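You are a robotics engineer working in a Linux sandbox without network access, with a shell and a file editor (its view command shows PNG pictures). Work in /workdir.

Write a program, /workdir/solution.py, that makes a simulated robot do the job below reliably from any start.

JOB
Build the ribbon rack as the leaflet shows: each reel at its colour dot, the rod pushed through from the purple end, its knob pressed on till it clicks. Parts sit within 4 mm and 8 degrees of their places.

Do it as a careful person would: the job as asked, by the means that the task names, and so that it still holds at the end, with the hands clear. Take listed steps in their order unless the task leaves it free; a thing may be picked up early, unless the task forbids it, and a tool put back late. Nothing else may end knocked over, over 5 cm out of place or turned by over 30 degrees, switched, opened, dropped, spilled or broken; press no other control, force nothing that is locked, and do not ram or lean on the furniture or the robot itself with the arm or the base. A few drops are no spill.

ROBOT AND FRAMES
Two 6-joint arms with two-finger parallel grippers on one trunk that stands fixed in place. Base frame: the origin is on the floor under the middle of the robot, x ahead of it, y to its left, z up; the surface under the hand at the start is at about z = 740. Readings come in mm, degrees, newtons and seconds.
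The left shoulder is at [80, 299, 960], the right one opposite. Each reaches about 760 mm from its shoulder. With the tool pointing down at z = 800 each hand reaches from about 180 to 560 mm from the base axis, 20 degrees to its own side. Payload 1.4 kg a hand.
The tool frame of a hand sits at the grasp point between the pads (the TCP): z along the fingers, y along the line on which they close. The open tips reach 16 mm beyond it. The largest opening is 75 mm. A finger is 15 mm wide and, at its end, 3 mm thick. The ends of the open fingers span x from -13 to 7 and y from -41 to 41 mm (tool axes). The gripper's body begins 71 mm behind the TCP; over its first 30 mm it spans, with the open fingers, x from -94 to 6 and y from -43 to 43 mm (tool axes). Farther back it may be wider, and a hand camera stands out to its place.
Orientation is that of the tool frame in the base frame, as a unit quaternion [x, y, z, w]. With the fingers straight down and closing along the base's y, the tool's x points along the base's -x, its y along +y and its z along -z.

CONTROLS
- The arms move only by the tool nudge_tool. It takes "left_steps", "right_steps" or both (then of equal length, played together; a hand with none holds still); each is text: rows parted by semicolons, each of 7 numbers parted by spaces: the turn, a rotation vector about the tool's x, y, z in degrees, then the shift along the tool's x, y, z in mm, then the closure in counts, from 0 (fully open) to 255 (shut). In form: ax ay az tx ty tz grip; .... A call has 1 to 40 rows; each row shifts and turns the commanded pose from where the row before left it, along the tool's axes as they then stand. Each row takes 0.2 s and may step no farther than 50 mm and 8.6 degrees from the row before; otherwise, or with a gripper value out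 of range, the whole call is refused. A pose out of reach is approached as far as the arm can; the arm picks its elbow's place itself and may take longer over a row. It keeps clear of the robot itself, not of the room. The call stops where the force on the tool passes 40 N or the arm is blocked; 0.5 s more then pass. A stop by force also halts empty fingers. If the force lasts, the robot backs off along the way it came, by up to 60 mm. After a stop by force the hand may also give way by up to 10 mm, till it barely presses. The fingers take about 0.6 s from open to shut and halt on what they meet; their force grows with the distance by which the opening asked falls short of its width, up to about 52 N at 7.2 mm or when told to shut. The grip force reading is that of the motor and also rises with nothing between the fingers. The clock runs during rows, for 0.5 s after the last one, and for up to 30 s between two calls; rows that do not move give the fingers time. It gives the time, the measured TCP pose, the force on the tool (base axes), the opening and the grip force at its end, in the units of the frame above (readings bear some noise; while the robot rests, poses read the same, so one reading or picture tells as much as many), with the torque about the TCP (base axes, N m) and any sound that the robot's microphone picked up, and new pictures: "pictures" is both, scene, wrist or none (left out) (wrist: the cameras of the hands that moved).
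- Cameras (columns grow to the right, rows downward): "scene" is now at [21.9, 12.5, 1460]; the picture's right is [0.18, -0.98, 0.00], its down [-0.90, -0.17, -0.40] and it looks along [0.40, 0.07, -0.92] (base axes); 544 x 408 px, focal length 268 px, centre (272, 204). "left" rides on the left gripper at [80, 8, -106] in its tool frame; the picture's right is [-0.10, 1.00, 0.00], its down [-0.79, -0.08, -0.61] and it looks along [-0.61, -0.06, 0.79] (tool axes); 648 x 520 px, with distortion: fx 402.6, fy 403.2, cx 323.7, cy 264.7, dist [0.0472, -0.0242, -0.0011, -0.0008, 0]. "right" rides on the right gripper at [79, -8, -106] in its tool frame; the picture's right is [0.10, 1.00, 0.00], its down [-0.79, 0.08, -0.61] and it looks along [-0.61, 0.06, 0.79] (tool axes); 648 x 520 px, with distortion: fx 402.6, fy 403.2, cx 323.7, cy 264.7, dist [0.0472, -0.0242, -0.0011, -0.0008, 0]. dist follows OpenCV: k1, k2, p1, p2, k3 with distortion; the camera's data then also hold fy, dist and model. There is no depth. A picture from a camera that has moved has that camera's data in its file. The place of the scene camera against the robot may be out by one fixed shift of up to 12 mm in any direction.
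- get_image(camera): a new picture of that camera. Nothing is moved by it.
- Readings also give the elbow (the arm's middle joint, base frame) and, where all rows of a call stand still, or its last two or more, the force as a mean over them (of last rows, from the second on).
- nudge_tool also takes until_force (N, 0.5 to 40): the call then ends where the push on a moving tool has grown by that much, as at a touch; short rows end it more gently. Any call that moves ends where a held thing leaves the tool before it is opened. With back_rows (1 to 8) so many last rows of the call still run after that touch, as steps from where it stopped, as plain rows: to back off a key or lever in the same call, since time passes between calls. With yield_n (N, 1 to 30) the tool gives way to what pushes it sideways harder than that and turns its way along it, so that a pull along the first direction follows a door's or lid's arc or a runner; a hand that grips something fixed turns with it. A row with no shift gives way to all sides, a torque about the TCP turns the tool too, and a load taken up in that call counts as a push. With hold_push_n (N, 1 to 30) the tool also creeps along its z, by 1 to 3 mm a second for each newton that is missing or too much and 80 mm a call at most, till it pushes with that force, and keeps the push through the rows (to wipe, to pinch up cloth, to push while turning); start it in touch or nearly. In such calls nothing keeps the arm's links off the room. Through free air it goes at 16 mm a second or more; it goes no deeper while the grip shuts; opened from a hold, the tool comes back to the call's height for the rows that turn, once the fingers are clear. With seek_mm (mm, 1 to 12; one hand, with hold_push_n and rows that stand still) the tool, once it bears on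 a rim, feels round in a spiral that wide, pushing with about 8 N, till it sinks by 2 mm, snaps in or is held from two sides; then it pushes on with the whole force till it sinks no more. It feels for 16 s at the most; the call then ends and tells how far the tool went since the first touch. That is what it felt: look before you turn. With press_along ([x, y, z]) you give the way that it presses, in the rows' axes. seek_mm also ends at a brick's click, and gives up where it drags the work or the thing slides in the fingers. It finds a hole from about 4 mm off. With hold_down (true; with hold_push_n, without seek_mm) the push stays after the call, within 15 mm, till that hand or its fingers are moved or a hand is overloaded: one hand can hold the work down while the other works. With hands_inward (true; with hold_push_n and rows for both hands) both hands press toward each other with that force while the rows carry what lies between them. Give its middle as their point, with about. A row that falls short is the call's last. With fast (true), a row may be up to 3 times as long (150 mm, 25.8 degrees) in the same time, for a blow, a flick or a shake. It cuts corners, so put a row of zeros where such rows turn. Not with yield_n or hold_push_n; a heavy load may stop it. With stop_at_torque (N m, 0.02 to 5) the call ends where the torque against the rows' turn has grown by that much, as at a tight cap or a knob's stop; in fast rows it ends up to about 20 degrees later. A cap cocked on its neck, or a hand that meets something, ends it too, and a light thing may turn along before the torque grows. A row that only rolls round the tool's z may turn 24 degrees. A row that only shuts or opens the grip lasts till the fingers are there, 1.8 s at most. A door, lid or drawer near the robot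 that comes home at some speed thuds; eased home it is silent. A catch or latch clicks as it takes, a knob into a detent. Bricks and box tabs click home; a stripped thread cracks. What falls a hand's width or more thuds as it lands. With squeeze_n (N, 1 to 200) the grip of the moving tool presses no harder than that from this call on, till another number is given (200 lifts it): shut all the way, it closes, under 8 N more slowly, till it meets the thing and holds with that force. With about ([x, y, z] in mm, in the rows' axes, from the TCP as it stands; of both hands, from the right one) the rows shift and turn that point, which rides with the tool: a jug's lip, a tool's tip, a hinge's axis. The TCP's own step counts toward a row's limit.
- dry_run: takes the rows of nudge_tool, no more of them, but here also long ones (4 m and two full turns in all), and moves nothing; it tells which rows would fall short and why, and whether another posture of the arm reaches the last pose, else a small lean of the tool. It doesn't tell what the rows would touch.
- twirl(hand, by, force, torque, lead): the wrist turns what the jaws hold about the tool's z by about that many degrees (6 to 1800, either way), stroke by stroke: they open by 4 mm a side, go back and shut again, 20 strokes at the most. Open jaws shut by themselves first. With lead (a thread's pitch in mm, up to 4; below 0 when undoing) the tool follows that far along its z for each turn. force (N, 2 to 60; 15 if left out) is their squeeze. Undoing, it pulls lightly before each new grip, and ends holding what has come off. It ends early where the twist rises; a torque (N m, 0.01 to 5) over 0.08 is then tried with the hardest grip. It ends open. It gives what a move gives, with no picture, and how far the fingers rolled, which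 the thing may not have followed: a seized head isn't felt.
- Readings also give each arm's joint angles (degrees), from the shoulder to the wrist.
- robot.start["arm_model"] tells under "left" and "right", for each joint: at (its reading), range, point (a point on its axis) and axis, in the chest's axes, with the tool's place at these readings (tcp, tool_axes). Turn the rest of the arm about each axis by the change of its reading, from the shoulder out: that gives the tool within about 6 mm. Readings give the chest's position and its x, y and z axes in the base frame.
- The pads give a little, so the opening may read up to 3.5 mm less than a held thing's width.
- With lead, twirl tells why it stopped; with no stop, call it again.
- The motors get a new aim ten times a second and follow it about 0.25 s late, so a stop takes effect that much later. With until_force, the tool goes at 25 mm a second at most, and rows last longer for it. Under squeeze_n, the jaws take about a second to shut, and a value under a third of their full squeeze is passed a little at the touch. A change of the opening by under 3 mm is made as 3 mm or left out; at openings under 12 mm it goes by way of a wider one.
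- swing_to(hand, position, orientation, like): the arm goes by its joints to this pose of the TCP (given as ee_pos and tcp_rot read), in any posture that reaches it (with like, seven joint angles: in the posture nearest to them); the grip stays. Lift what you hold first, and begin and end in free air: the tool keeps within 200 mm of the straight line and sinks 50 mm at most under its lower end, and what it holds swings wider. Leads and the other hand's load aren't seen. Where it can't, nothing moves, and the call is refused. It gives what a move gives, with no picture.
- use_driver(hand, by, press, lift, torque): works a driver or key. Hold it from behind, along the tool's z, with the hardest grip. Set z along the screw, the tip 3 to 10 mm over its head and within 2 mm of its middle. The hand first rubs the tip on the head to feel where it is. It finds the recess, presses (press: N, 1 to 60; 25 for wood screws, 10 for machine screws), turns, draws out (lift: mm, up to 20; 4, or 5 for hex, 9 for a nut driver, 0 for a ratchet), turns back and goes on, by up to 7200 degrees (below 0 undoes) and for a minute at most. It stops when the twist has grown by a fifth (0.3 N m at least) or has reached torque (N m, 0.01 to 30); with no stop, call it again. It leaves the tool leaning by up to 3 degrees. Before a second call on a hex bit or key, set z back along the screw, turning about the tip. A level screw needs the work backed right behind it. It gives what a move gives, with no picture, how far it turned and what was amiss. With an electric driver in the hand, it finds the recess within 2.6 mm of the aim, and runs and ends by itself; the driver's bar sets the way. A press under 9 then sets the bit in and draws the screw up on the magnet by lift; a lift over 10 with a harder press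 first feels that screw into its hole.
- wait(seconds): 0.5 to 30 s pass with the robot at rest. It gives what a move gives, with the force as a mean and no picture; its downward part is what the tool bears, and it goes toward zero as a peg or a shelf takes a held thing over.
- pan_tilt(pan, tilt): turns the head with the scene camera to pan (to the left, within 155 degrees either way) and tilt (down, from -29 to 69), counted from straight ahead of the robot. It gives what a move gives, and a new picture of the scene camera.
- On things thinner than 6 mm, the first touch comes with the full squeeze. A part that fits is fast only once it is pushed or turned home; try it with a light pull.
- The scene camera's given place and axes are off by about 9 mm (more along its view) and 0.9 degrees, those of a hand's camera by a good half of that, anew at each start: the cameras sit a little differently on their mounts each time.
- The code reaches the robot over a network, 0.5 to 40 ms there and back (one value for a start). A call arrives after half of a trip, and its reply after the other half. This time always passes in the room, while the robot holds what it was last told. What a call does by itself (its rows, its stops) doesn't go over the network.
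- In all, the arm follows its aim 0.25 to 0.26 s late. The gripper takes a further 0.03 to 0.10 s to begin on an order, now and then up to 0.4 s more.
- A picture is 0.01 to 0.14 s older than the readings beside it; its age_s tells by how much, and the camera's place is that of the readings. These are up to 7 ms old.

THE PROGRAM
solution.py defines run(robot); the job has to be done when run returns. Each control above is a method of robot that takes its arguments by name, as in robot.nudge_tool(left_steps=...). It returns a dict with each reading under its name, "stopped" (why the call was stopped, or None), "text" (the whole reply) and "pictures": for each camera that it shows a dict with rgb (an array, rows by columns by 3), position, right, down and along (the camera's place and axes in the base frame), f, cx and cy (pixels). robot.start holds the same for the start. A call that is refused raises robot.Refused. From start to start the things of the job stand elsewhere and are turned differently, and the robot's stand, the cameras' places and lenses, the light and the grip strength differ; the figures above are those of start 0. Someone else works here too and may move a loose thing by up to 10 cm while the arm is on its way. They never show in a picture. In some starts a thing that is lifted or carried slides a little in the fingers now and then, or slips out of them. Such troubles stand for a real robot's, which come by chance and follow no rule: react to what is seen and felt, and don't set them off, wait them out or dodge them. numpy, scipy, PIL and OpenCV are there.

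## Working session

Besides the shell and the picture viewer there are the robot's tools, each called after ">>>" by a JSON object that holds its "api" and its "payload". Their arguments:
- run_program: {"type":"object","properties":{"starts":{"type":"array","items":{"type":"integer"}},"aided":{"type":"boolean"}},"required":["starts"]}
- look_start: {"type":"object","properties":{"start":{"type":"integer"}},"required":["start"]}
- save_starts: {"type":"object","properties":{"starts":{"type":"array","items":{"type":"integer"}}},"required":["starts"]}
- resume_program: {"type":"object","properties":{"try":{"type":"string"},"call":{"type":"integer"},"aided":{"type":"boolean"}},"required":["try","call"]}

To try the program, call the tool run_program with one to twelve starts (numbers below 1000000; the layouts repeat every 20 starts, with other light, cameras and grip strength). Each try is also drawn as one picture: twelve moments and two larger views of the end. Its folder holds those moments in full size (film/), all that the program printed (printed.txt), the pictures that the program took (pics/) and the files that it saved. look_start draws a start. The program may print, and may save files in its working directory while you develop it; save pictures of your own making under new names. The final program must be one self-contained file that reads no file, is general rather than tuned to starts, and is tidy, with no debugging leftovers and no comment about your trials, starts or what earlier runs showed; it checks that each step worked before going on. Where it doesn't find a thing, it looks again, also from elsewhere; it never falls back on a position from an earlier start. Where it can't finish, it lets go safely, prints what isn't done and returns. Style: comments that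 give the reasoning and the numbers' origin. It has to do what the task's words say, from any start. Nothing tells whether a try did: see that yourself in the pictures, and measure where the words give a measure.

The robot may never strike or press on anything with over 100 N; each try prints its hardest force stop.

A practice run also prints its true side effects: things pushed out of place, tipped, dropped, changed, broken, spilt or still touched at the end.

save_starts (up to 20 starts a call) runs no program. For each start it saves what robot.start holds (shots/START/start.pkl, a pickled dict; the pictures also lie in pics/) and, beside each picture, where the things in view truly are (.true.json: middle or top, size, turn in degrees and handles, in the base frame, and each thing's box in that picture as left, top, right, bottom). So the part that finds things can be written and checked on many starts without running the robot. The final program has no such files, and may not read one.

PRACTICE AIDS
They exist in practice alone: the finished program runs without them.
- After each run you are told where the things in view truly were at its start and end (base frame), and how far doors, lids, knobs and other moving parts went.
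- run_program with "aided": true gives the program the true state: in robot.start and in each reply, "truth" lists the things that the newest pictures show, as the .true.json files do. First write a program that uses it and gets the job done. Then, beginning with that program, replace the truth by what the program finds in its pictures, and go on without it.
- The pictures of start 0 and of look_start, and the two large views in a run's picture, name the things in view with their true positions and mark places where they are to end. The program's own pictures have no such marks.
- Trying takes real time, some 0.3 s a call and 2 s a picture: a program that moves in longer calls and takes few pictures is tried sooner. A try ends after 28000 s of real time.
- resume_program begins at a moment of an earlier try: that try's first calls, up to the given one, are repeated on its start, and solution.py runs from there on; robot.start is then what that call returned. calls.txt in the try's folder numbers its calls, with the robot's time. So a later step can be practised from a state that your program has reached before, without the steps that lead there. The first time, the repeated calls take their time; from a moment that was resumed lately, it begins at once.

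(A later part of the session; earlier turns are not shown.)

```bash
cd /workdir; cat dev/src/3_*.py dev/src/4_*.py
```

```text
# ---------------------------------------------------------------- shapes
# A shape maps the eye's place to outline points, their directions, outward sides and kinds.

def line(a, b, outward, kind, step=2.5, trim=1.):
    a, b = np.array(a, float), np.array(b, float)
    length = norm(b - a) - 2 * trim
    n = max(1, round(length / step))
    P = a + np.outer(trim + (np.arange(n) + .5) * length / n, unit(b - a))
    return P, np.tile(unit(b - a), (n, 1)), np.tile(outward, (n, 1)), np.full(n, kind)


def arc(centre, r, kind, n=16, start=0., end=2 * np.pi, up=Z):
    a = start + (np.arange(n) + .5) * (end - start) / n
    outward = np.outer(np.cos(a), X) + np.outer(np.sin(a), up)
    along = np.outer(-np.sin(a), X) + np.outer(np.cos(a), up)
    return centre + r * outward, along, outward, np.full(n, kind)


def join(pieces):
    return tuple(np.concatenate(column) for column in zip(*pieces))


BASE_HEIGHT = 17.5
BOARD_Z = 748.
PITCH = 31.05
AXIS_X, AXIS_Z = 4.1, 28.
SLOT_Y = (80.63, 46.57, 15.52, -15.52, -46.57, -80.63)
SLOT_WIDTH = (12.8, 6.8, 6.8, 6.8, 6.8, 12.8)
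DOT_X = -33.36
DOT_Y = {'red': 2 * PITCH, 'yellow': PITCH, 'green': 0., 'blue': -PITCH, 'purple': -2 * PITCH}


def base_shape(eye):
    corners = np.array([[1, 1, 0], [1, -1, 0], [-1, -1, 0], [-1, 1, 0]]) * [43.77, 100, 0]
    pieces = []
    for a, b in zip(corners, np.roll(corners, -1, 0)):
        outward = unit(a + b)
        down = Z * ((eye - a) @ outward > 0)   # a side that shows ends at its lower edge
        pieces.append(line(a - BASE_HEIGHT * down, b - BASE_HEIGHT * down, outward - down, WOOD, 5))
    for y, width in zip(SLOT_Y, SLOT_WIDTH):
        for s in (1, -1):
            side, end = y + s * width / 2, AXIS_X + s * 15.5
            pieces.append(line([AXIS_X - 15.5, side, -.14], [AXIS_X + 15.5, side, -.14], s * Y, SLOT, 3))
            pieces.append(line([end, y - width / 2, -.14], [end, y + width / 2, -.14], s * X, SLOT, 2))
    return join(pieces + [arc(np.array([DOT_X, y, .26]), 6.84, DOT, up=Y) for y in DOT_Y.values()])


def finger_shape(opening):
    pieces = []
    for s in (1, -1):
        def at(x, y, z):
            return x, s * (opening / 2 + y), z
        pieces += [line(at(6.5, 2.73, 13.95), at(6.5, 7.32, -12.1), s * Y, FINGER, 2),
                   line(at(6.5, 7.32, -12.1), at(6.5, 21.03, -45), s * Y, FINGER, 2),
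                   line(at(-6.49, 0, 13.26), at(-17.21, 0, 1.44), -s * Y, FINGER, 2),
                   line(at(-17.21, 0, 1.44), at(-45.45, 1.88, -30), -s * Y, FINGER, 3),
                   line(at(6.5, .7, 14.71), at(6.5, 2.3, 14.71), Z, FINGER, .4, 0)]
    return lambda eye: join(pieces)


def hand_hulls(opening):
    """Convex pieces of the gripper in the tool frame."""
    finger = np.array([[7, 0, 16], [7, 2.7, 16], [-6.5, 0, 14], [-17.2, 0, 1.4],
                       [6.5, 7.3, -12.1], [6.5, 0, -12.1], [-29, .8, -12.1], [-29, 7.3, -12.1]])
    root = np.array([[6.5, 26, -56], [6.5, 26, -72], [6.5, 1.9, -72], [-80, 3, -72], [-45.4, 1.9, -30]])
    hulls = [(h + [0, opening / 2, 0]) * [1, s, 1]
             for s in (1, -1) for h in (finger, np.r_[finger[4:], root])]
    return hulls + [np.array([[x, y, z] for x in (6.5, -94) for y in (-60, 60) for z in (-66, -101)])]


def plate_shape(thickness, hole, tab):
    centre = 27.5 * Z
    side = np.array([23, 0, 0]) - centre
    a = np.arctan2(side[2], side[0]) + np.arccos(12.5 / norm(side))
    pieces = [arc(centre, 12.5, WOOD, 14, a, np.pi - a), line([-14, 0, -tab], [14, 0, -tab], -Z, WOOD)]
    for s in (1, -1):
        outward = np.array([s * np.cos(a), 0, np.sin(a)])
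        pieces += [line([23 * s, 0, 0], centre + 12.5 * outward, outward, WOOD, 2),
                   line([23 * s, 0, 0], [15 * s, 0, 0], -Z, WOOD, 2)]
        if tab:
            pieces.append(line([15 * s, 0, -2], [15 * s, 0, -tab + 1], s * X, WOOD, 2))
    P, along, outward, kind = join(pieces)

    def shape(eye):
        rim_shows = np.sum((eye - P) * outward, 1) > 0
        out = []
        for s in (1, -1):
            on = rim_shows != (s * eye[1] > thickness / 2)
            out.append((P[on] + s * thickness / 2 * Y, along[on], outward[on] + s * Y, kind[on]))
            if s * eye[1] > .5 * norm(eye):
                out.append(arc(AXIS_Z * Z + s * thickness / 2 * Y, hole, HOLE))
            if s * eye[0] > 30 and eye[2] > 0:      # the near shoulder's corner
                out.append(line([23 * s, -thickness / 2, 0], [23 * s, thickness / 2, 0], s * X - Z, WOOD, 1))
        return join(out)
    return shape


def lathe_shape(profile, kind, holes=()):
    """A thing turned about its y axis; profile lists (y, radius)."""
    ys, radii = np.array(profile, float).T
    depth = np.arange(-60, 60, .8)[:, None]

    def shape(eye):
        away, azimuth = np.hypot(eye[0], eye[2]), np.arctan2(eye[2], eye[0])
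        pieces = [arc(y * Y, r, kind, int(12 + 1.5 * r), azimuth, azimuth + 2 * np.pi)
                  for y, r in profile]
        for (y0, r0), (y1, r1) in zip(profile, profile[1:]):
            if y1 - y0 > 2:
                half = np.arccos(np.clip((r0 + (r1 - r0) / (y1 - y0) * (eye[1] - y0)) / away, -1, 1))
                for a in (azimuth + half, azimuth - half):
                    o = np.array([np.cos(a), 0, np.sin(a)])
                    pieces.append(line(r0 * o + y0 * Y, r1 * o + y1 * Y, o, kind, 2 + (y1 - y0) / 80, .5))
        P, along, _, kinds = join(pieces)
        kinds[np.hypot(P[:, 0], P[:, 2]) < 4.1] = PALE      # only the rod's shaft is so thin
        ray = unit(P - eye)
        n = unit(np.cross(ray, along))

        def hits(aside):
            Q = (P + aside * n)[:, None] + depth * ray[:, None]
            return (np.hypot(Q[..., 0], Q[..., 2]) < np.interp(Q[..., 1], ys, radii, 0, 0)).any(1)

        # An outline point has the thing on one side of its line of sight and air on the other.
        plus, minus = hits(-.4) & ~hits(.12), hits(.4) & ~hits(-.12)
        on = plus | minus
        out = [(P[on], along[on], np.where(plus[:, None], n, -n)[on], kinds[on])]
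        return join(out + [arc(y * Y, r, HOLE) for y, r in holes
                           if (eye[1] - y) * np.sign(y) > .35 * norm(eye)])
    return shape


REEL_PROFILE = [(-11, 27), (-9.7, 27), (-9.69, 25.5), (9.69, 25.5), (9.7, 27), (11, 27)]
KNOB_PROFILE = [(-11, 10.2), (-10.4, 11), (7.6, 11), (11, 5.2)]
ROD_PROFILE = [(-104, 4.5), (-100.4, 10.8), (-86, 10.8), (-82.5, 7.8), (-82.49, 4), (92, 4),
               (92.8, 3), (102.6, 3), (104, 1.9)]


def rim(radius, y, z=0., n=20):
    a = 2 * np.pi * np.arange(n) / n
    return np.c_[radius * np.cos(a), np.full(n, y), z + radius * np.sin(a)]


def placed(shape, T):
    """The shape, set at T."""
    def moved(eye):
        P, along, outward, kind = shape(apply(inv(T), eye))
        return apply(T, P), along @ T[:3, :3].T, outward @ T[:3, :3].T, kind
    return moved


class Kind:
    """A kind of part. In its own frame y is the rod's direction and z is up. width is what the
    fingers span; hulls are its convex pieces; seen is its shape when it stands in a slot."""

    def __init__(self, name, width, shape, hulls, seen=None):
        self.name, self.width, self.shape, self.hulls = name, width, shape, hulls
        self.seen, self.round = seen or shape, seen is None


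TAB = 14.


def plate_kind(name, thickness, hole):
    faces = -thickness / 2, thickness / 2
    body = np.vstack([np.r_[rim(12.5, y, 27.5), [[23, y, 0], [-23, y, 0]]] for y in faces])
    tab = np.array([[x, y, z] for x in (-15, 15) for y in faces for z in (0, -TAB)])
    return Kind(name, thickness, plate_shape(thickness, hole, TAB - .8), [body, tab],
                plate_shape(thickness, hole, 0))


def lathe_hull(profile):
    return np.vstack([rim(r, y) for y, r in profile])


END_PLATE, DIVIDER = plate_kind('end plate', 12, 4.6), plate_kind('divider', 6, 5.6)
REELS = {colour: Kind(f'{colour} reel', 22, lathe_shape(REEL_PROFILE, REEL, [(-11, 8), (11, 8)]),
                      [lathe_hull(REEL_PROFILE[::5])]) for colour in DOT_Y}
ROD = Kind('rod', 21.6, lathe_shape(ROD_PROFILE, DARK),
           [lathe_hull(ROD_PROFILE[:4]), lathe_hull(ROD_PROFILE[4:])])
KNOB = Kind('knob', 22, lathe_shape(KNOB_PROFILE, DARK, [(-11, 3.9)]), [lathe_hull(KNOB_PROFILE)])


# ---------------------------------------------------------------- arms

class Trouble(Exception):
    """A step could not be done."""


JOINTS = [0, 1, 3, 4, 5, 6]      # the third of the seven readings is no joint
SHOULDER, ELBOW = 1, 2
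# Degrees by which a motor trails its aim before it moves: friction against the soft servo.
LAG = np.array([.28, .95, .5, .4, .45, .42])
# Half the backlash beyond the encoder, in the two joints that no weight holds to one side.
PLAY = np.array([.16, 0, 0, 0, .16, 0])
# A joint that moves at all sticks and slips, and ends about this many degrees off its aim.
SCATTER = np.array([.13, .25, .22, .2, .18, .15])
JOINT_SETS = np.array([[n >> j & 1 for j in range(6)] for n in range(1, 64)], bool)
# Degrees by which a link sags beyond its encoder, per mm that a degree of its joint lowers the tool.
SAG = np.array([0, .17, .13, 0, 0, 0])
# N m per degree between aim and motor, from the force readings in touch.
STIFFNESS = np.array([1.4, 1.4, 1.4, .175, .175, .175])


class Arm:
    """An arm that is told true poses. Its joint readings are out by fixed offsets and its frame
    by a fixed shift; Cell.calibrate finds both. It is steered in joint space, where friction
    and backlash can be made up for."""

    def __init__(self, cell, side):
        self.cell, self.robot, self.side = cell, cell.robot, side
        self.sign = 1 if side == 'left' else -1
        start = cell.reading
        model = start['arm_model'][side]
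        chest = frame(np.array(start['chest axes'], float).T, start['chest position'])
        self.zero = np.array(model['at'], float)[JOINTS]
        self.limits = np.array(model['range'], float)[JOINTS]
        self.points = apply(chest, np.array(model['point'])[JOINTS])
        self.axes = unit(np.array(model['axis'])[JOINTS] @ chest[:3, :3].T)
        self.tool = chest @ frame(Rotation.from_matrix(np.array(model['tool_axes']).T).as_matrix(),
                                  model['tcp'])
        self.offsets, self.moved = np.zeros(6), np.zeros(3)
        self.mount = np.eye(4)               # the camera in the tool frame
        self.aim = self.motors()             # what the motors were last told
        self.slack = np.zeros(6)             # where the links stand within their backlash
        self.band = np.c_[np.zeros(6), LAG]  # middle and half width of each joint's dead band
        self.doubt = np.array([np.diag([.4, lag / 4]) ** 2 for lag in LAG])
        self.closure = 0
        self.part = self.grip = None         # what the hand holds, and its pose in the tool frame

    def read(self, name):
        return np.array(self.cell.reading[f'{self.side}_{name}'], float)

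    def width(self):
        return float(self.read('gripper_width'))

    def chain(self, q):
        """Tool pose and Jacobian (per degree) at the joint angles q."""
        T, axes, points = np.eye(4), np.zeros((6, 3)), np.zeros((6, 3))
        for i in range(6):
            axes[i], points[i] = T[:3, :3] @ self.axes[i], apply(T, self.points[i])
            R = cv2.Rodrigues(self.axes[i] * np.radians(q[i] - self.zero[i]))[0]
            T = T @ frame(R, self.points[i] - R @ self.points[i])
        T = T @ self.tool
        return T, np.vstack([np.radians(np.cross(axes, T[:3, 3] - points)).T, axes.T])

    def unchain(self, T, q):
        """Joint angles near q for a tool pose, and by how much they miss it."""
        for _ in range(30):
            now, J = self.chain(q)
            miss = gap(T, now)
            if norm(miss) < .005:
                break
            step = np.linalg.solve(J.T @ J + 1e-3 * np.eye(6), J.T @ miss)
            q = q + step * min(1, 20 / abs(step).max())
        return q, norm(miss)

    def read_pose(self):
        return frame(Rotation.from_quat(self.read('tcp_rot')).as_matrix(), self.read('ee_pos'))

    def motors(self):
        """The motors' angles. They are read to 0.1 degrees; the pose reading refines them."""
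        q = self.read('joint angles')[JOINTS]
        T, J = self.chain(q)
        A = J / [[.1], [.1], [.1], [.06], [.06], [.06]]
        miss = gap(self.read_pose(), T) / [.1, .1, .1, .06, .06, .06]
        return q + np.linalg.solve(A.T @ A + np.eye(6) / .05 ** 2, A.T @ miss)

    def q(self):
        return self.motors() + self.slack

    def bend(self, q):
        """By how much the links stand off the angles q."""
        return self.offsets - SAG * self.chain(q)[1][2]

    def pose(self, q=None):
        q = self.q() if q is None else q
        return shift(self.moved) @ self.chain(q + self.bend(q))[0]

    def solve(self, T, q):
        for _ in range(2):
            bend = self.bend(q)
            q, miss = self.unchain(shift(-self.moved) @ T, q + bend)
            q = q - bend
        return q, miss

    def learn(self, sights):
        """Sets offsets and shift from pairs of joint angles and true tool poses."""
        def misses(x):
            self.offsets, self.moved = x[:6], x[6:]
            out = [gap(self.pose(q), T) / [.7, .7, .7, .15, .15, .15] for q, T in sights]
            return np.r_[np.ravel(out), x[:6] / 2.5, x[6:] / 15]
        return misses(least_squares(misses, np.r_[self.offsets, self.moved], loss='soft_l1', f_scale=2).x)

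    def room(self, T):
        """Degrees left to the nearest joint stop at T; below 0 if T is out of reach.
        A nearly straight elbow counts as a stop, as the arm can't steer there."""
        ahead = T[:3, 3] - self.points[0]
        heading = np.degrees(np.arctan2(ahead[1], ahead[0])) * self.axes[0, 2]
        q, miss = self.solve(T, np.array([heading, 45, 75, 55, 90, 0]))
        q[5] = (q[5] + 180) % 360 - 180
        if miss > .1:
            return -90
        return min((q - self.limits[:, 0]).min(), (self.limits[:, 1] - q).min(), q[ELBOW] - 22)

    def rows(self, aims):
        """The rows of nudge_tool that lead through these joint aims."""
        out, last = [], self.chain(self.aim)[0]
        for aim in aims:
            T = self.chain(aim)[0]
            step = six(inv(last) @ T)
            out.append(' '.join(f'{v:.4f}' for v in (*step[3:], *step[:3])) + f' {self.closure}')
            last = T
        return '; '.join(out)

    def backlash(self):
        """The wrist's play closes when the hand leans aside, as its weight then takes it up."""
        return PLAY * [1, 1, 1, 1, abs(self.read('joint angles')[5] - 90) < 12, 1]

    def played(self, before, aims, whole, pressing):
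        """Brings aim, backlash and dead bands up to date after a call."""
        now, link, (middle, half) = self.motors(), before + self.slack, self.band.T
        path = [before]
        for aim in aims * whole:
            path.append(np.clip(path[-1], aim - middle - half, aim - middle + half))
        play = self.backlash()
        for motors in path + np.outer(np.linspace(0, 1, len(path) + 1)[1:], now - path[-1]):
            link = np.clip(link, motors - play, motors + play)
        self.slack = link - now
        # Rows are relative, so after a stop it isn't known where the aim has got to.
        self.aim = aims[-1] if whole else now + middle
        self.doubt[:, 0, 0] += (.03 ** 2 + .002 * abs(now - before).max()) if whole else 1
        if whole and not pressing:
            # A joint that was dragged to the end shows one edge of its band, to about 0.2 degrees.
            for j, trail in enumerate(self.aim - middle - path[-1]):
                seen = self.aim[j] - middle[j] - now[j]
                way = np.sign(trail if abs(trail) > .99 * half[j] else seen * (abs(seen) > 1.5 * half[j]))
                if way:
                    H = np.array([1, way])
                    gain = self.doubt[j] @ H / (H @ self.doubt[j] @ H + .2 ** 2)
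                    self.band[j] += gain * (seen - way * half[j])
                    self.doubt[j] -= np.outer(gain, H @ self.doubt[j])

    def send(self, aims, pressing=False):
        self.cell.play({self: aims}, pressing)

    def lead(self, targets):
        """Aims for the joint angles given. A joint that is to move is aimed ahead by its lag and
        backlash; one that is to stay is aimed at the middle of its band, where friction holds it."""
        (middle, half), link, motors = self.band.T, self.q(), self.motors()
        aim, aims = motors + middle, []
        for target in targets:
            way = np.sign(target - link) * (abs(target - link) > .06)
            aim = np.where(way != 0, target + middle + way * (half + self.backlash()), aim)
            link = np.where(way != 0, target, link)
            aims.append(aim)
        return aims

    def jacobian(self, point):
        T, J = self.chain(self.q() + self.bend(self.q()))
        return np.vstack([J[:3] + np.radians(np.cross(J[3:].T, T[:3, :3] @ point)).T, J[3:]])

    def steer(self, T, point, way, within=(.5, 2., .9), rows=1, pressing=False):
        """One small step of the tool's point towards where T has it, by the set of joints that
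        is likely to end nearest. within is what may be left: across way, along it, and in degrees.
        True if the point is there already."""
        across, along, degrees = within
        W = np.eye(6) / degrees
        W[:3, :3] = (np.eye(3) - np.outer(way, way)) / across + np.outer(way, way) / along
        A, miss = W @ self.jacobian(point), W @ gap(T @ shift(point), self.pose() @ shift(point))
        if max(norm(miss[:3]), norm(miss[3:])) < 1.2:
            return True
        steps = [np.linalg.solve((A * on).T @ (A * on) + .05 * np.eye(6), (A * on).T @ miss)
                 for on in JOINT_SETS]
        step = min(steps, key=lambda d: norm(A @ d - miss) ** 2 + np.sum((A * SCATTER * (d != 0)) ** 2))
        self.turn_joints(step, max(rows, int(abs(step).max() / 2) + 1), pressing)
        return False

    def turn_joints(self, step, rows, pressing=False):
        q = self.q()
        aims = self.lead([q + step * (i + 1) / rows for i in range(rows)])
        self.send(aims + aims[-1:], pressing)

    def settle(self, T, point=(0, 0, 0), way=Z, within=(.5, 2., .9), tries=5):
        return any(self.steer(T, np.array(point), way, within) for _ in range(tries))

    def relax(self):
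        """Stops pressing, without moving."""
        rest = self.lead([self.q()])[0]
        rows = int(abs(rest - self.aim).max() / 1.5) + 1
        self.send([self.aim + (rest - self.aim) * (i + 1) / rows for i in range(rows)], True)

    def plan(self, poses, step):
        """Joint angles along straight lines through the poses, at most step mm apart."""
        q = self.q()
        last, targets = self.pose(q), []
        for T in poses:
            way = gap(T, last)
            n = int(np.ceil(max(norm(way[:3]) / step, norm(way[3:]) / min(5.5, step / 2), 1)))
            for i in range(n):
                q, miss = self.solve(between(last, T, (i + 1) / n), q)
                if miss > .1 or (q < self.limits[:, 0]).any() or (q > self.limits[:, 1]).any():
                    raise Trouble(f'the {self.side} arm does not reach there')
                targets.append(q)
            last = T
        return targets

    def move(self, *poses, step=30., pressing=False):
        aims = self.lead(self.plan(poses, step))
        self.send(aims + aims[-1:], pressing)

    def set_opening(self, opening):
        self.closure = int(round(255 * (1 - opening / 75)))
        self.send([self.aim] * 2, True)

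    def holds(self):
        """The pads give, so the opening reads up to 3.5 mm under the width held."""
        return self.part is not None and self.closure == 255 and -3.6 < self.width() - self.part.kind.width < 2

    def hulls(self):
        return [apply(self.pose(), hull) for hull in hand_hulls(self.width())]

    def load(self):
        """The hulls of what the hand holds, in the tool frame."""
        return [apply(self.grip, hull) for hull in self.part.kind.hulls] if self.part else []

    def lowest(self, T):
        return apply(T, np.vstack(hand_hulls(self.width()) + self.load()))[:, 2].min()

    def look(self):
        """A picture of this hand's camera, with its true pose and both hands masked."""
        view = View(self.cell.note(self.robot.get_image(camera=self.side))['pictures'][self.side])
        view.pose = self.pose() @ self.mount
        view.free = 1 - view.paint(self.hulls())
        return view.without(self.cell.other(self).hulls())

    def find_mount(self, picture):
        """The camera's true place on the hand, from the outline of the open fingers."""
        view, shape = View(picture), finger_shape(self.width())
        guess = best_shift([(view, shape)], self.read_pose(), (13, .8), (13, .8), (15, 1.5))
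        fit = Fit([(view, shape)], guess, (5, 5, 5, .3, .3, .3), (5, 3, 2))
        self.mount = inv(fit.pose) @ view.pose
        return fit.share

    def viewpoint(self, target, aspect, distance, below=23.):
        """The tool pose of the given aspect whose camera has the target at that distance,
        below degrees from the fingers' direction. Under 30 degrees it is clear of the fingers."""
        ray = np.array([-np.sin(np.radians(below)), 0, np.cos(np.radians(below))])
        return shift(target - apply(aspect, self.mount[:3, 3] + distance * ray)) @ aspect
```

```bash
cd /workdir; cat dev/src/5_*.py dev/src/6_*.py
```

```text
# ---------------------------------------------------------------- finding things

def dot_blobs(view):
    rgb = cv2.GaussianBlur(view.rgb, (0, 0), .8)
    a, b = redness(rgb), yellowness(rgb)
    masks = {'red': (a > .6) & (b < .3) & (rgb[..., 0] > 70), 'green': (a < -.25) & (b > .15),
             'blue': (b < -.3) & (a < 0), 'purple': (b < -.3) & (a > .15)}
    for colour, mask in masks.items():
        n, _, stats, middles = cv2.connectedComponentsWithStats(mask.astype(np.uint8))
        for i in range(1, n):
            if stats[i, cv2.CC_STAT_AREA] > 20:
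                yield colour, middles[i], stats[i, cv2.CC_STAT_AREA]


def base_from_dots(view):
    dots = []
    for colour, uv, area in dot_blobs(view):
        p, du, dv = view.at_height(uv + np.array([[0, 0], [1, 0], [0, 1]]), BOARD_Z + BASE_HEIGHT)
        if 50 < area * abs(np.cross(du - p, dv - p)[2]) < 300:     # a dot covers 150 mm2
            dots.append((DOT_Y[colour], uv, p))
    row = []
    for y1, _, p1 in dots:
        for y2, _, p2 in dots:
            if y2 < y1 and abs(norm(p1 - p2) / (y1 - y2) - 1) < .25:
                way = (p1 - p2) / (y1 - y2)
                on = [d for d in dots if norm(p2 + way * (d[0] - y2) - d[2]) < 6]
                if len(on) > len(row):
                    row, T = on, frame(np.array([np.cross(unit(way), Z), unit(way), Z]).T, p2 - way * y2)
    if not row:
        return None
    T = T @ shift(-DOT_X * X)
    P, uv = [[DOT_X, d[0], 0] for d in row], [d[1] for d in row]
    x = least_squares(lambda x: np.r_[(view.project(T @ twist(x), P) - uv).ravel(),
                                      x / [15, 15, 15, 2, 2, 5]], np.zeros(6), loss='soft_l1').x
    return T @ twist(x)


# ---------------------------------------------------------------- the work cell

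class Part:
    def __init__(self, kind, pose):
        self.kind, self.pose = kind, pose

    def hulls(self):
        return [apply(self.pose, hull) for hull in self.kind.hulls]


class Cell:
    """Both arms, and what is known of the things before them."""

    def __init__(self, robot):
        self.robot, self.reading = robot, dict(robot.start)
        self.arms = self.left, self.right = Arm(self, 'left'), Arm(self, 'right')
        self.base = None     # the rack's base, where it was last seen
        self.built = []      # parts on the rack, with their poses in the base's frame
        self.loose = []      # parts that were seen lying about

    def note(self, reply):
        self.reading.update(reply)
        return reply

    def other(self, arm):
        return self.left if arm is self.right else self.right

    def play(self, aims, pressing=False):
        """Plays the joint aims of one or both arms."""
        for i in range(0, max(map(len, aims.values())), 40):
            some = {arm: path[i:i + 40] for arm, path in aims.items()}
            before = {arm: arm.motors() for arm in some}
            steps = {f'{arm.side}_steps': arm.rows(path) for arm, path in some.items()}
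            reply = self.note(self.robot.nudge_tool(**steps, pictures='none'))
            whole = not reply['stopped'] and 'out of reach' not in reply['text']
            for arm, path in some.items():
                arm.played(before[arm], path, whole, pressing)
            if not whole:
                raise Trouble(reply['stopped'] or 'a move fell short')

    # -- getting about

    def clear_height(self):
        """16 mm over all that stands on the board: the arms may sag by 10 mm on their way."""
        reels = any(part.kind.round for part in self.built)
        return BOARD_Z + 16 + (BASE_HEIGHT + 54 if reels else 58)

    def raised(self, arm, T):
        return shift(0, 0, max(0, self.clear_height() - arm.lowest(T))) @ T

    def travel(self, arm, T):
        """Up, across and down to T."""
        start = arm.pose()
        up, over = self.raised(arm, start), self.raised(arm, T)
        if up[2, 3] > start[2, 3] + 3:
            arm.move(up, step=15)
        arm.move(*[self.raised(arm, between(up, over, s)) for s in (.25, .5, .75, 1)])
        if over[2, 3] > T[2, 3] + 3:
            arm.move(T, step=12)

    def park(self, arm):
        """Beside its own shoulder, where the other arm has the whole board to itself."""
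        T = shift(270, 400 * arm.sign, 940) @ hand_down()
        if norm(gap(T, arm.pose())) > 30:
            self.travel(arm, T)

    def least_pitch(self, arm, poses, most, room=5):
        """The least forward pitch at which the arm reaches all of poses(pitch), or None."""
        for pitch in range(0, most + 1, 5):
            if all(arm.room(T) > room for T in poses(pitch)):
                return pitch
        return None

    def view_from(self, arm, target, yaw, lean, distance, below=23.):
        """Looks at the target from the side given by yaw; None if the arm can't get there."""
        def pose(pitch):
            return self.raised(arm, arm.viewpoint(target, hand_down(yaw, lean, pitch), distance, below))
        pitch = self.least_pitch(arm, lambda pitch: [pose(pitch)], 30, 8)
        if pitch is None:
            return None
        self.travel(arm, pose(pitch))
        return arm.look()

    # -- the base as the common reference

    def calibrate(self, arm):
        sights = []
        for yaw, lean, y, distance in ((10, 15, 0, 330), (-15, 25, 30, 250), (45, 5, -30, 300),
                                       (85, 20, 0, 280), (75, 40, 30, 390), (30, 30, 20, 240), (0, 5, -40, 230)):
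            view = self.view_from(arm, apply(self.base, [0, arm.sign * -y, 0]), -arm.sign * yaw, lean, distance)
            guess = base_from_dots(view) if view else None
            if guess is None:
                continue
            fit = Fit([(view, base_shape)], guess, (20, 20, 20, 5, 5, 5), (20, 12, 6, 3, 2))
            if fit.share < .6 or fit.count < 150:
                continue
            sights.append((arm.q(), self.base @ inv(fit.pose) @ arm.pose()))
            miss = arm.learn(sights)
        return len(sights), abs(miss[:-9]).max()

    def base_in(self, view):
        """The base's pose as this view has it, or None. Seen from beyond an end, the rack hides
        most of its base, and the end plate there helps out."""
        view = view.without([apply(arm.pose(), hull) for arm in self.arms for hull in arm.load()])
        hidden = [hull for part in self.built for hull in part.hulls()]
        near = [(view, placed(END_PLATE.seen, part.pose)) for part in self.built
                if part.kind is END_PLATE and view.eye(self.base)[1] / part.pose[1, 3] > 1.8]

        def fit(prior):
            T = prior
            for reaches in (10, 5), (3, 2):
                last = Fit([(view.without(hidden, T), base_shape)] + near, T, (5, 5, 3, .6, .6, 1.5), reaches, prior)
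                T = last.pose
            return last

        best = fit(self.base)
        if best.share < .8:
            whole = [(view.without(hidden, self.base), base_shape)] + near
            guesses = best_shift(whole, self.base, (16, 1), (16, 1), (0, 1)), base_from_dots(view)
            best = max([best] + [fit(T) for T in guesses if T is not None], key=lambda f: f.count)
        log('   base', six(inv(self.base) @ best.pose), best.count, round(best.share, 2), best.error)
        return best.pose if best.share > .55 and best.count > 30 else None

    def see_base(self, arm):
        """Takes the base from this hand's camera, so that what is left of the arm's error drops out."""
        view = arm.look()
        base = self.base_in(view)
        if base is None:
            raise Trouble('the base is not where it was')
        self.base = base
        return view
```

```bash
cd /workdir; cat dev/src/7_*.py
```

```text
# ---------------------------------------------------------------- the job

PLATE_PITCH = 35     # beyond this the camera would meet the row of plates in front
LEAN = 35            # for rod and knob: the fingers' sloping edge then stands clear of the end plates
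ROD_HOME = -4.2      # the rod's middle along the rack when its head is at the end plate
STUB_TIP = 104


def slot_pose(slot):
    return shift(AXIS_X, SLOT_Y[slot], 0)


class Job(Cell):

    # -- taking hold

    def refine(self, arm, part):
        """Looks at a part from near by and corrects its place."""
        view, shape = arm.look(), part.kind.seen
        guess = best_shift([(view, shape)], part.pose, (8, .8), (8, .8), (4, 2))
        fit = Fit([(view, shape)], guess, (5, 5, 2.5, .3, .01 if part.kind.round else .5, 3), (6, 3, 2), part.pose)
        log('  refine', part.kind.name, six(inv(part.pose) @ fit.pose), fit.count, round(fit.share, 2), fit.error)
        if fit.share < .5 or fit.count < 20:
            raise Trouble(f'the {part.kind.name} is not where it was')
        part.pose = fit.pose

    def take(self, arm, part, grasp, spare, aside):
        """Grasp is the tool's pose in the part's frame; the fingers open by spare on either side."""
        kind = part.kind
        arm.set_opening(kind.width + 2 * spare)
        self.travel(arm, part.pose @ shift(aside) @ grasp)
        self.refine(arm, part)
        T = part.pose @ grasp
        arm.move(shift(0, 0, 24) @ T, step=15)
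        arm.settle(shift(0, 0, 24) @ T, within=(1.5, 3, 1.5), tries=2)
        arm.move(T, step=8)
        arm.settle(T, within=(1, 1, 1), tries=4)
        arm.set_opening(0)
        for _ in range(3):
            if arm.width() > kind.width + 2:     # the fingers have met the rails that it lies between
                log('  wide', arm.width(), six(inv(part.pose) @ arm.pose()), arm.read('wrist_force')); arm.look()
                arm.set_opening(kind.width + 2 * spare)
                T = shift(0, 0, 1.2) @ T
                arm.settle(T, within=(1, .5, 1), tries=3)
                arm.set_opening(0)
        # Shut, the fingers have the part midway between them and square to them.
        G = inv(arm.pose()) @ part.pose
        off = six(grasp @ G)
        log('  took', kind.name, arm.width(), off)
        slide = np.cross(grasp[:3, 1], np.cross(off[:3], grasp[:3, 1]))
        arm.part, arm.grip = part, inv(grasp) @ shift(slide) @ turn(grasp[:3, 1] * (off[3:] @ grasp[:3, 1]))
        if not arm.holds():
            raise Trouble(f'the fingers did not get the {kind.name}')
        arm.move(shift(0, 0, 20) @ arm.pose(), step=5)

    def check_grip(self, arm, views, pivot):
        """Finds the part in the fingers. It can only have slid along them or turned between them."""
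        kind, T = arm.part.kind, arm.pose() @ arm.grip
        sights = [(view, kind.shape) for view in views]
        closing = abs(arm.grip[1, :3]).argmax()
        free = [axis for axis in range(3) if axis != closing]
        spin = 0 if kind.round and closing == 1 else 1
        E = np.eye(3)
        poses = np.array([T @ shift(pivot + a * E[free[0]] + b * E[free[1]]) @ turn(c * E[closing]) @ shift(-pivot)
                          for a, b, c in grid((7, 1), (7, 1), (9 * spin, 3) if kind is not ROD else (4, .25))])
        spread = np.full(6, .2)
        spread[free], spread[3 + closing] = 5, 5 if spin else .01
        if kind is ROD:
            spread[[1, 2, 5]] = 2, 2, .7
        at = shift(pivot)
        fit = Fit([(view, placed(shape, inv(at))) for view, shape in sights], best_of(sights, T, poses) @ at,
                  spread, (4, 3, 2), T @ at)
        log('  grip', kind.name, six(inv(T @ at) @ fit.pose), fit.count, round(fit.share, 2), fit.error)
        if fit.share < .4:
            raise Trouble(f'the {kind.name} is not to be made out in the fingers')
        arm.grip = inv(arm.pose()) @ fit.pose @ inv(at)

    def let_go(self, arm, spare):
        arm.relax()
        kind, arm.part = arm.part.kind, None
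        arm.set_opening(kind.width + 2 * spare)

    def on_rack(self, arm, goal):
        """The held part's pose against its goal on the rack."""
        return six(inv(self.base @ goal) @ arm.pose() @ arm.grip)

    # -- plates and reels

    def lower_in(self, arm, goal, entry, tip, tries):
        """Lowers the held part to its goal on the rack; entry mm above it, it may catch on a rim.
        Friction holds a tip where it lands, and the wrist is too soft to drag it along. So the
        part is tapped down by the shoulder alone, which leaves the other joints where they were
        set, and is lifted and aimed anew until it sinks in."""
        point = apply(arm.grip, tip)

        def tool(*p):
            return self.base @ shift(p) @ goal @ inv(arm.grip)

        self.travel(arm, tool(0, 0, entry + 12))
        for dx, dy in tries:
            self.see_base(arm)
            sink = arm.jacobian(point)[:3, SHOULDER]
            way = sink / sink[2]
            arm.settle(shift(3.5 * way) @ tool(dx, dy, entry), point, unit(way))
            before = self.on_rack(arm, goal)
            arm.turn_joints(np.eye(6)[SHOULDER] * (entry - 9 - before[2]) / sink[2], 3, True)
            height = self.on_rack(arm, goal)[2] - entry
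            log('  tap', before - [0, 0, entry, 0, 0, 0], '->', self.on_rack(arm, goal)[:2], round(height, 1), arm.read('wrist_force'))
            if height < -2.5:
                for extra in (6, 14):
                    x, y = self.on_rack(arm, goal)[:2]
                    arm.move(tool(x / 2, y / 2, -extra), step=4, pressing=True)
                    self.see_base(arm)
                    log('  home', self.on_rack(arm, goal), arm.read('wrist_force'))
                    if self.on_rack(arm, goal)[2] < 3:
                        return
                arm.move(shift(0, 0, entry + 4 - self.on_rack(arm, goal)[2]) @ arm.pose(), step=4)
            else:
                arm.turn_joints(np.eye(6)[SHOULDER] * 3.5 / sink[2], 2)
        raise Trouble(f'the {arm.part.kind.name} does not go in')

    def plate_pitch(self, arm, source, slot):
        def poses(pitch):
            grasp = shift(0, 0, 32) @ hand_down(pitch=pitch)
            return [shift(0, 0, up) @ T @ grasp for T in (source, self.base @ slot_pose(slot)) for up in (0, 72)]
        return self.least_pitch(arm, poses, PLATE_PITCH)

    def carry_plate(self, arm, part, slot, pitch):
        other = self.other(arm)
        self.park(other)
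        self.take(arm, part, shift(0, 0, 32) @ hand_down(pitch=pitch), 12, (0, 25, 45))
        self.built = [p for p in self.built if p is not part]
        # Edge-on, the hand's own camera can't tell how far forward the plate sits; the other one can.
        spot = self.base @ shift(-30, 128 * arm.sign, 72)
        self.travel(arm, spot @ inv(arm.grip))
        side = self.view_from(other, spot[:3, 3], -85 * other.sign, 22, 380, 33)
        own = self.see_base(arm)
        side.pose = self.base @ inv(self.base_in(side)) @ side.pose
        self.check_grip(arm, [own, side], AXIS_Z * Z)
        self.park(other)
        self.lower_in(arm, slot_pose(slot), TAB, -TAB * Z,
                      [(0, 0), (0, 0), (1, 0), (-1, 0), (0, .7), (0, -.7), (2, 0), (-2, 0), (0, 0), (0, 0)])
        self.let_go(arm, 6)
        part.pose = slot_pose(slot)
        self.built.append(part)
        arm.move(shift(0, 0, 30) @ arm.pose(), step=10)

    def fit_plate(self, kind, slot):
        part = self.find(kind)
        pitch = self.plate_pitch(self.right, part.pose, slot)
        log('PLATE', slot, pitch)
        if pitch is not None:
            return self.carry_plate(self.right, part, slot, pitch)
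        stage = 5 if kind is END_PLATE else 4
        self.carry_plate(self.right, part, stage, self.plate_pitch(self.right, part.pose, stage))
        self.built.remove(part)
        part.pose = self.base @ part.pose
        self.carry_plate(self.left, part, slot, self.plate_pitch(self.left, part.pose, slot))

    def fit_reel(self, colour):
        arm, part = self.left, self.find(REELS[colour])
        grasp, goal = shift(0, 0, 29) @ hand_down(), shift(AXIS_X, DOT_Y[colour], 27)

        def pitched(T):
            return T @ turn(-Y * self.least_pitch(
                arm, lambda pitch: [shift(0, 0, up) @ T @ turn(-pitch * Y) @ grasp for up in (0, 85)], 45))

        log('REEL', colour)
        self.park(self.right)
        part.pose = pitched(part.pose)
        self.take(arm, part, grasp, 8, (0, -20, 45))
        goal = inv(self.base) @ pitched(self.base @ goal)
        self.travel(arm, self.raised(arm, self.base @ goal @ grasp))
        self.check_grip(arm, [self.see_base(arm)], np.zeros(3))
        self.lower_in(arm, goal, 40.5, np.zeros(3), [(0, 0), (0, 0), (0, 1), (0, -1), (0, 0)])
        self.let_go(arm, 3)
        part.pose = goal
        self.built.append(part)
        arm.move(shift(0, 0, 25) @ arm.pose(), step=8)

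    # -- rod and knob

    def take_round(self, arm, part, y, depth, aside):
        """Takes rod or knob across its axis, with the camera behind it and the fingers clear of the board."""
        aspect = hand_down(-90 * arm.sign, LEAN)
        pitch = self.least_pitch(arm, lambda pitch: [shift(0, 0, up) @ part.pose @ turn(-pitch * Y) @ shift(0, y, 8) @ aspect
                                                     for up in (0, 60)], 45, 2)
        part.pose = part.pose @ turn(-pitch * Y)
        lowest = apply(part.pose @ shift(0, y, 0) @ aspect, np.vstack(hand_hulls(22)))[:, 2].min()
        up = np.clip((part.pose[2, 3] - depth - lowest) / np.cos(np.radians(pitch)), 8, 14)
        log('  pitch', pitch, 'up', up)
        self.take(arm, part, shift(0, y, up) @ aspect, 5, aside)

    def axis_goal(self, arm, y, travel):
        """The pose on the rack's axis at y, rolled so that the arm reaches it and travel mm before."""
        def goal(pitch):
            return shift(AXIS_X, y, AXIS_Z) @ turn(-pitch * Y)
        return goal(self.least_pitch(arm, lambda pitch: [
            self.base @ shift(0, arm.sign * back, 0) @ goal(pitch) @ inv(arm.grip) for back in (0, travel)], 45, 10))

    def thread_rod(self):
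        arm, other, part = self.right, self.left, self.find(ROD)
        log('ROD')
        self.park(other)
        self.take_round(arm, part, -98.5, part.pose[2, 3] - BOARD_Z - 4, (0, -10, 35))
        goal = self.axis_goal(arm, ROD_HOME, 215)
        entry = SLOT_Y[5] - 6 - STUB_TIP - ROD_HOME

        def tool(y, x=0, z=0):
            return self.base @ shift(x, y, z) @ goal @ inv(arm.grip)

        def depth():
            return self.on_rack(arm, goal)[1]

        self.travel(arm, tool(entry - 30))
        self.check_grip(arm, [arm.look()], -93 * Y)
        point = apply(arm.grip, STUB_TIP * Y)
        watched = self.base_in(self.view_from(other, apply(self.base, [0, -20, 20]), -75, 15, 400, 33))

        def follow():
            nonlocal watched
            now = self.base_in(other.look())
            moved, watched = now @ inv(watched), now
            log('  rod', self.on_rack(arm, goal), 'base moved', six(inv(self.base) @ moved @ self.base), arm.read('wrist_force'))
            self.base = moved @ self.base

        for dx, dz in [(0, 0), (0, 0), (0, 1.5), (0, -1.5), (1.5, 0), (-1.5, 0)]:
            for _ in range(2):
                self.see_base(arm)
                arm.settle(tool(entry - 7, dx, dz), point, self.base[:3, 1], (.6, 2, .7))
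            log('  aimed', six(inv(self.base @ shift(0, entry, 0) @ goal @ shift(0, STUB_TIP, 0)) @ arm.pose() @ arm.grip @ shift(0, STUB_TIP, 0)))
            arm.steer(tool(entry + 9, dx, dz), point, self.base[:3, 1], (.6, 2, 1.5), 3, True)
            follow()
            if depth() > entry + 5:
                break
            arm.move(tool(entry - 10), step=5)
        else:
            raise Trouble('the rod does not go in')
        for _ in range(14):
            arm.move(tool(min(depth() + 30, 1)), step=6, pressing=True)
            follow()
            if depth() > -2:
                break
        else:
            raise Trouble('the rod does not go through')
        arm.relax()
        self.rod_goal = goal

    def reseat(self, arm):
        """Lets the rod drop into its holes and takes it again as it lies."""
        arm.relax()
        arm.set_opening(ROD.width + 8)
        arm.set_opening(0)

    def squeeze(self):
        """Both hands press towards each other along the rod, harder step by step, until it clicks.
        The wrists would bend by over 10 degrees under that force, so each motor is aimed ahead by
        what its share of the load costs it, and by what it has still given way."""
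        way = self.base[:3, 1]
        rest = {arm: arm.q() for arm in self.arms}
        extra = {arm: np.zeros(6) for arm in self.arms}
        clicked = False
        for force in np.arange(2, 35, 2.):
            aims, gone = {}, {arm: gap(arm.pose(), arm.pose(rest[arm]))[:3] @ way for arm in self.arms}
            for arm in self.arms:
                J = arm.jacobian(arm.grip[:3, 3])
                along = np.linalg.solve(J, np.r_[way, 0, 0, 0])
                held = rest[arm] + along * (gone[arm] - gone[self.other(arm)]) / 2
                extra[arm] += .5 * (held - arm.q())
                lead = np.degrees(J[:3].T @ way) / 1000 * -arm.sign * force / STIFFNESS
                aim = held + arm.band[:, 0] + lead + extra[arm]
                aims[arm] = [arm.aim + (aim - arm.aim) * s for s in (1 / 3, 2 / 3, 1, 1)]
            self.play(aims, True)
            log('  press', force, *[x for a in self.arms for x in (a.read('wrist_force'), gap(a.pose(), a.pose(rest[a])))])
            clicked = 'click' in self.reading['text']
            if clicked:
                break
        self.left.look(); self.right.look()
        eased = {arm: arm.lead([arm.q()])[0] for arm in self.arms}
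        n = int(max(abs(arm.aim - eased[arm]).max() for arm in self.arms) / 1.5) + 1
        self.play({arm: [arm.aim + (eased[arm] - arm.aim) * (i + 1) / n for i in range(n)] for arm in self.arms}, True)
        return clicked

    def press_knob(self):
        arm, back, part = self.left, self.right, self.find(KNOB)
        log('KNOB')
        self.take_round(arm, part, 4, 5.3, (0, 10, 35))
        home = ROD_HOME + 92 + 11
        goal = self.axis_goal(arm, home, 45)
        rod_y = self.on_rack(back, self.rod_goal)[1]
        rod_at = back.pose()[:3, 3]

        def tool(y, x=0, z=0):
            return self.base @ shift(x, y, z) @ goal @ inv(arm.grip)

        def left_to_go():
            return self.on_rack(arm, goal)[1] - rod_y - (back.pose()[:3, 3] - rod_at) @ self.base[:3, 1]

        self.travel(arm, tool(40))
        self.check_grip(arm, [arm.look()], np.zeros(3))
        point = apply(arm.grip, -11 * Y)
        for dx, dz in [(0, 0), (0, 0), (0, 1.5), (0, -1.5), (1.5, 0), (-1.5, 0)]:
            for _ in range(2):
                self.see_base(arm)
                arm.settle(tool(rod_y + 12 + 5, dx, dz - .5), point, self.base[:3, 1], (.5, 2, .9))
            log('  aimed', self.on_rack(arm, goal), left_to_go())
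            arm.steer(tool(rod_y + 2, dx, dz - .5), point, self.base[:3, 1], (.5, 2, 1.5), 3, True)
            log('  touched', self.on_rack(arm, goal), left_to_go(), arm.read('wrist_force'), back.read('wrist_force'))
            arm.look()
            if left_to_go() < 9:
                break
            arm.move(tool(rod_y + 12 + 7), step=5)
        self.squeeze()
        log('  eased', left_to_go())
        for a in self.arms:
            self.let_go(a, 6)
            a.move(shift(0, 10 * a.sign, 30) @ a.pose(), step=8)

    def build(self):
        for slot in (0, 5, 1, 2, 3, 4):
            self.fit_plate(END_PLATE if slot in (0, 5) else DIVIDER, slot)
        for colour in DOT_Y:
            self.fit_reel(colour)
        self.thread_rod()
        self.press_knob()
        for arm in self.arms:
            self.park(arm)
```

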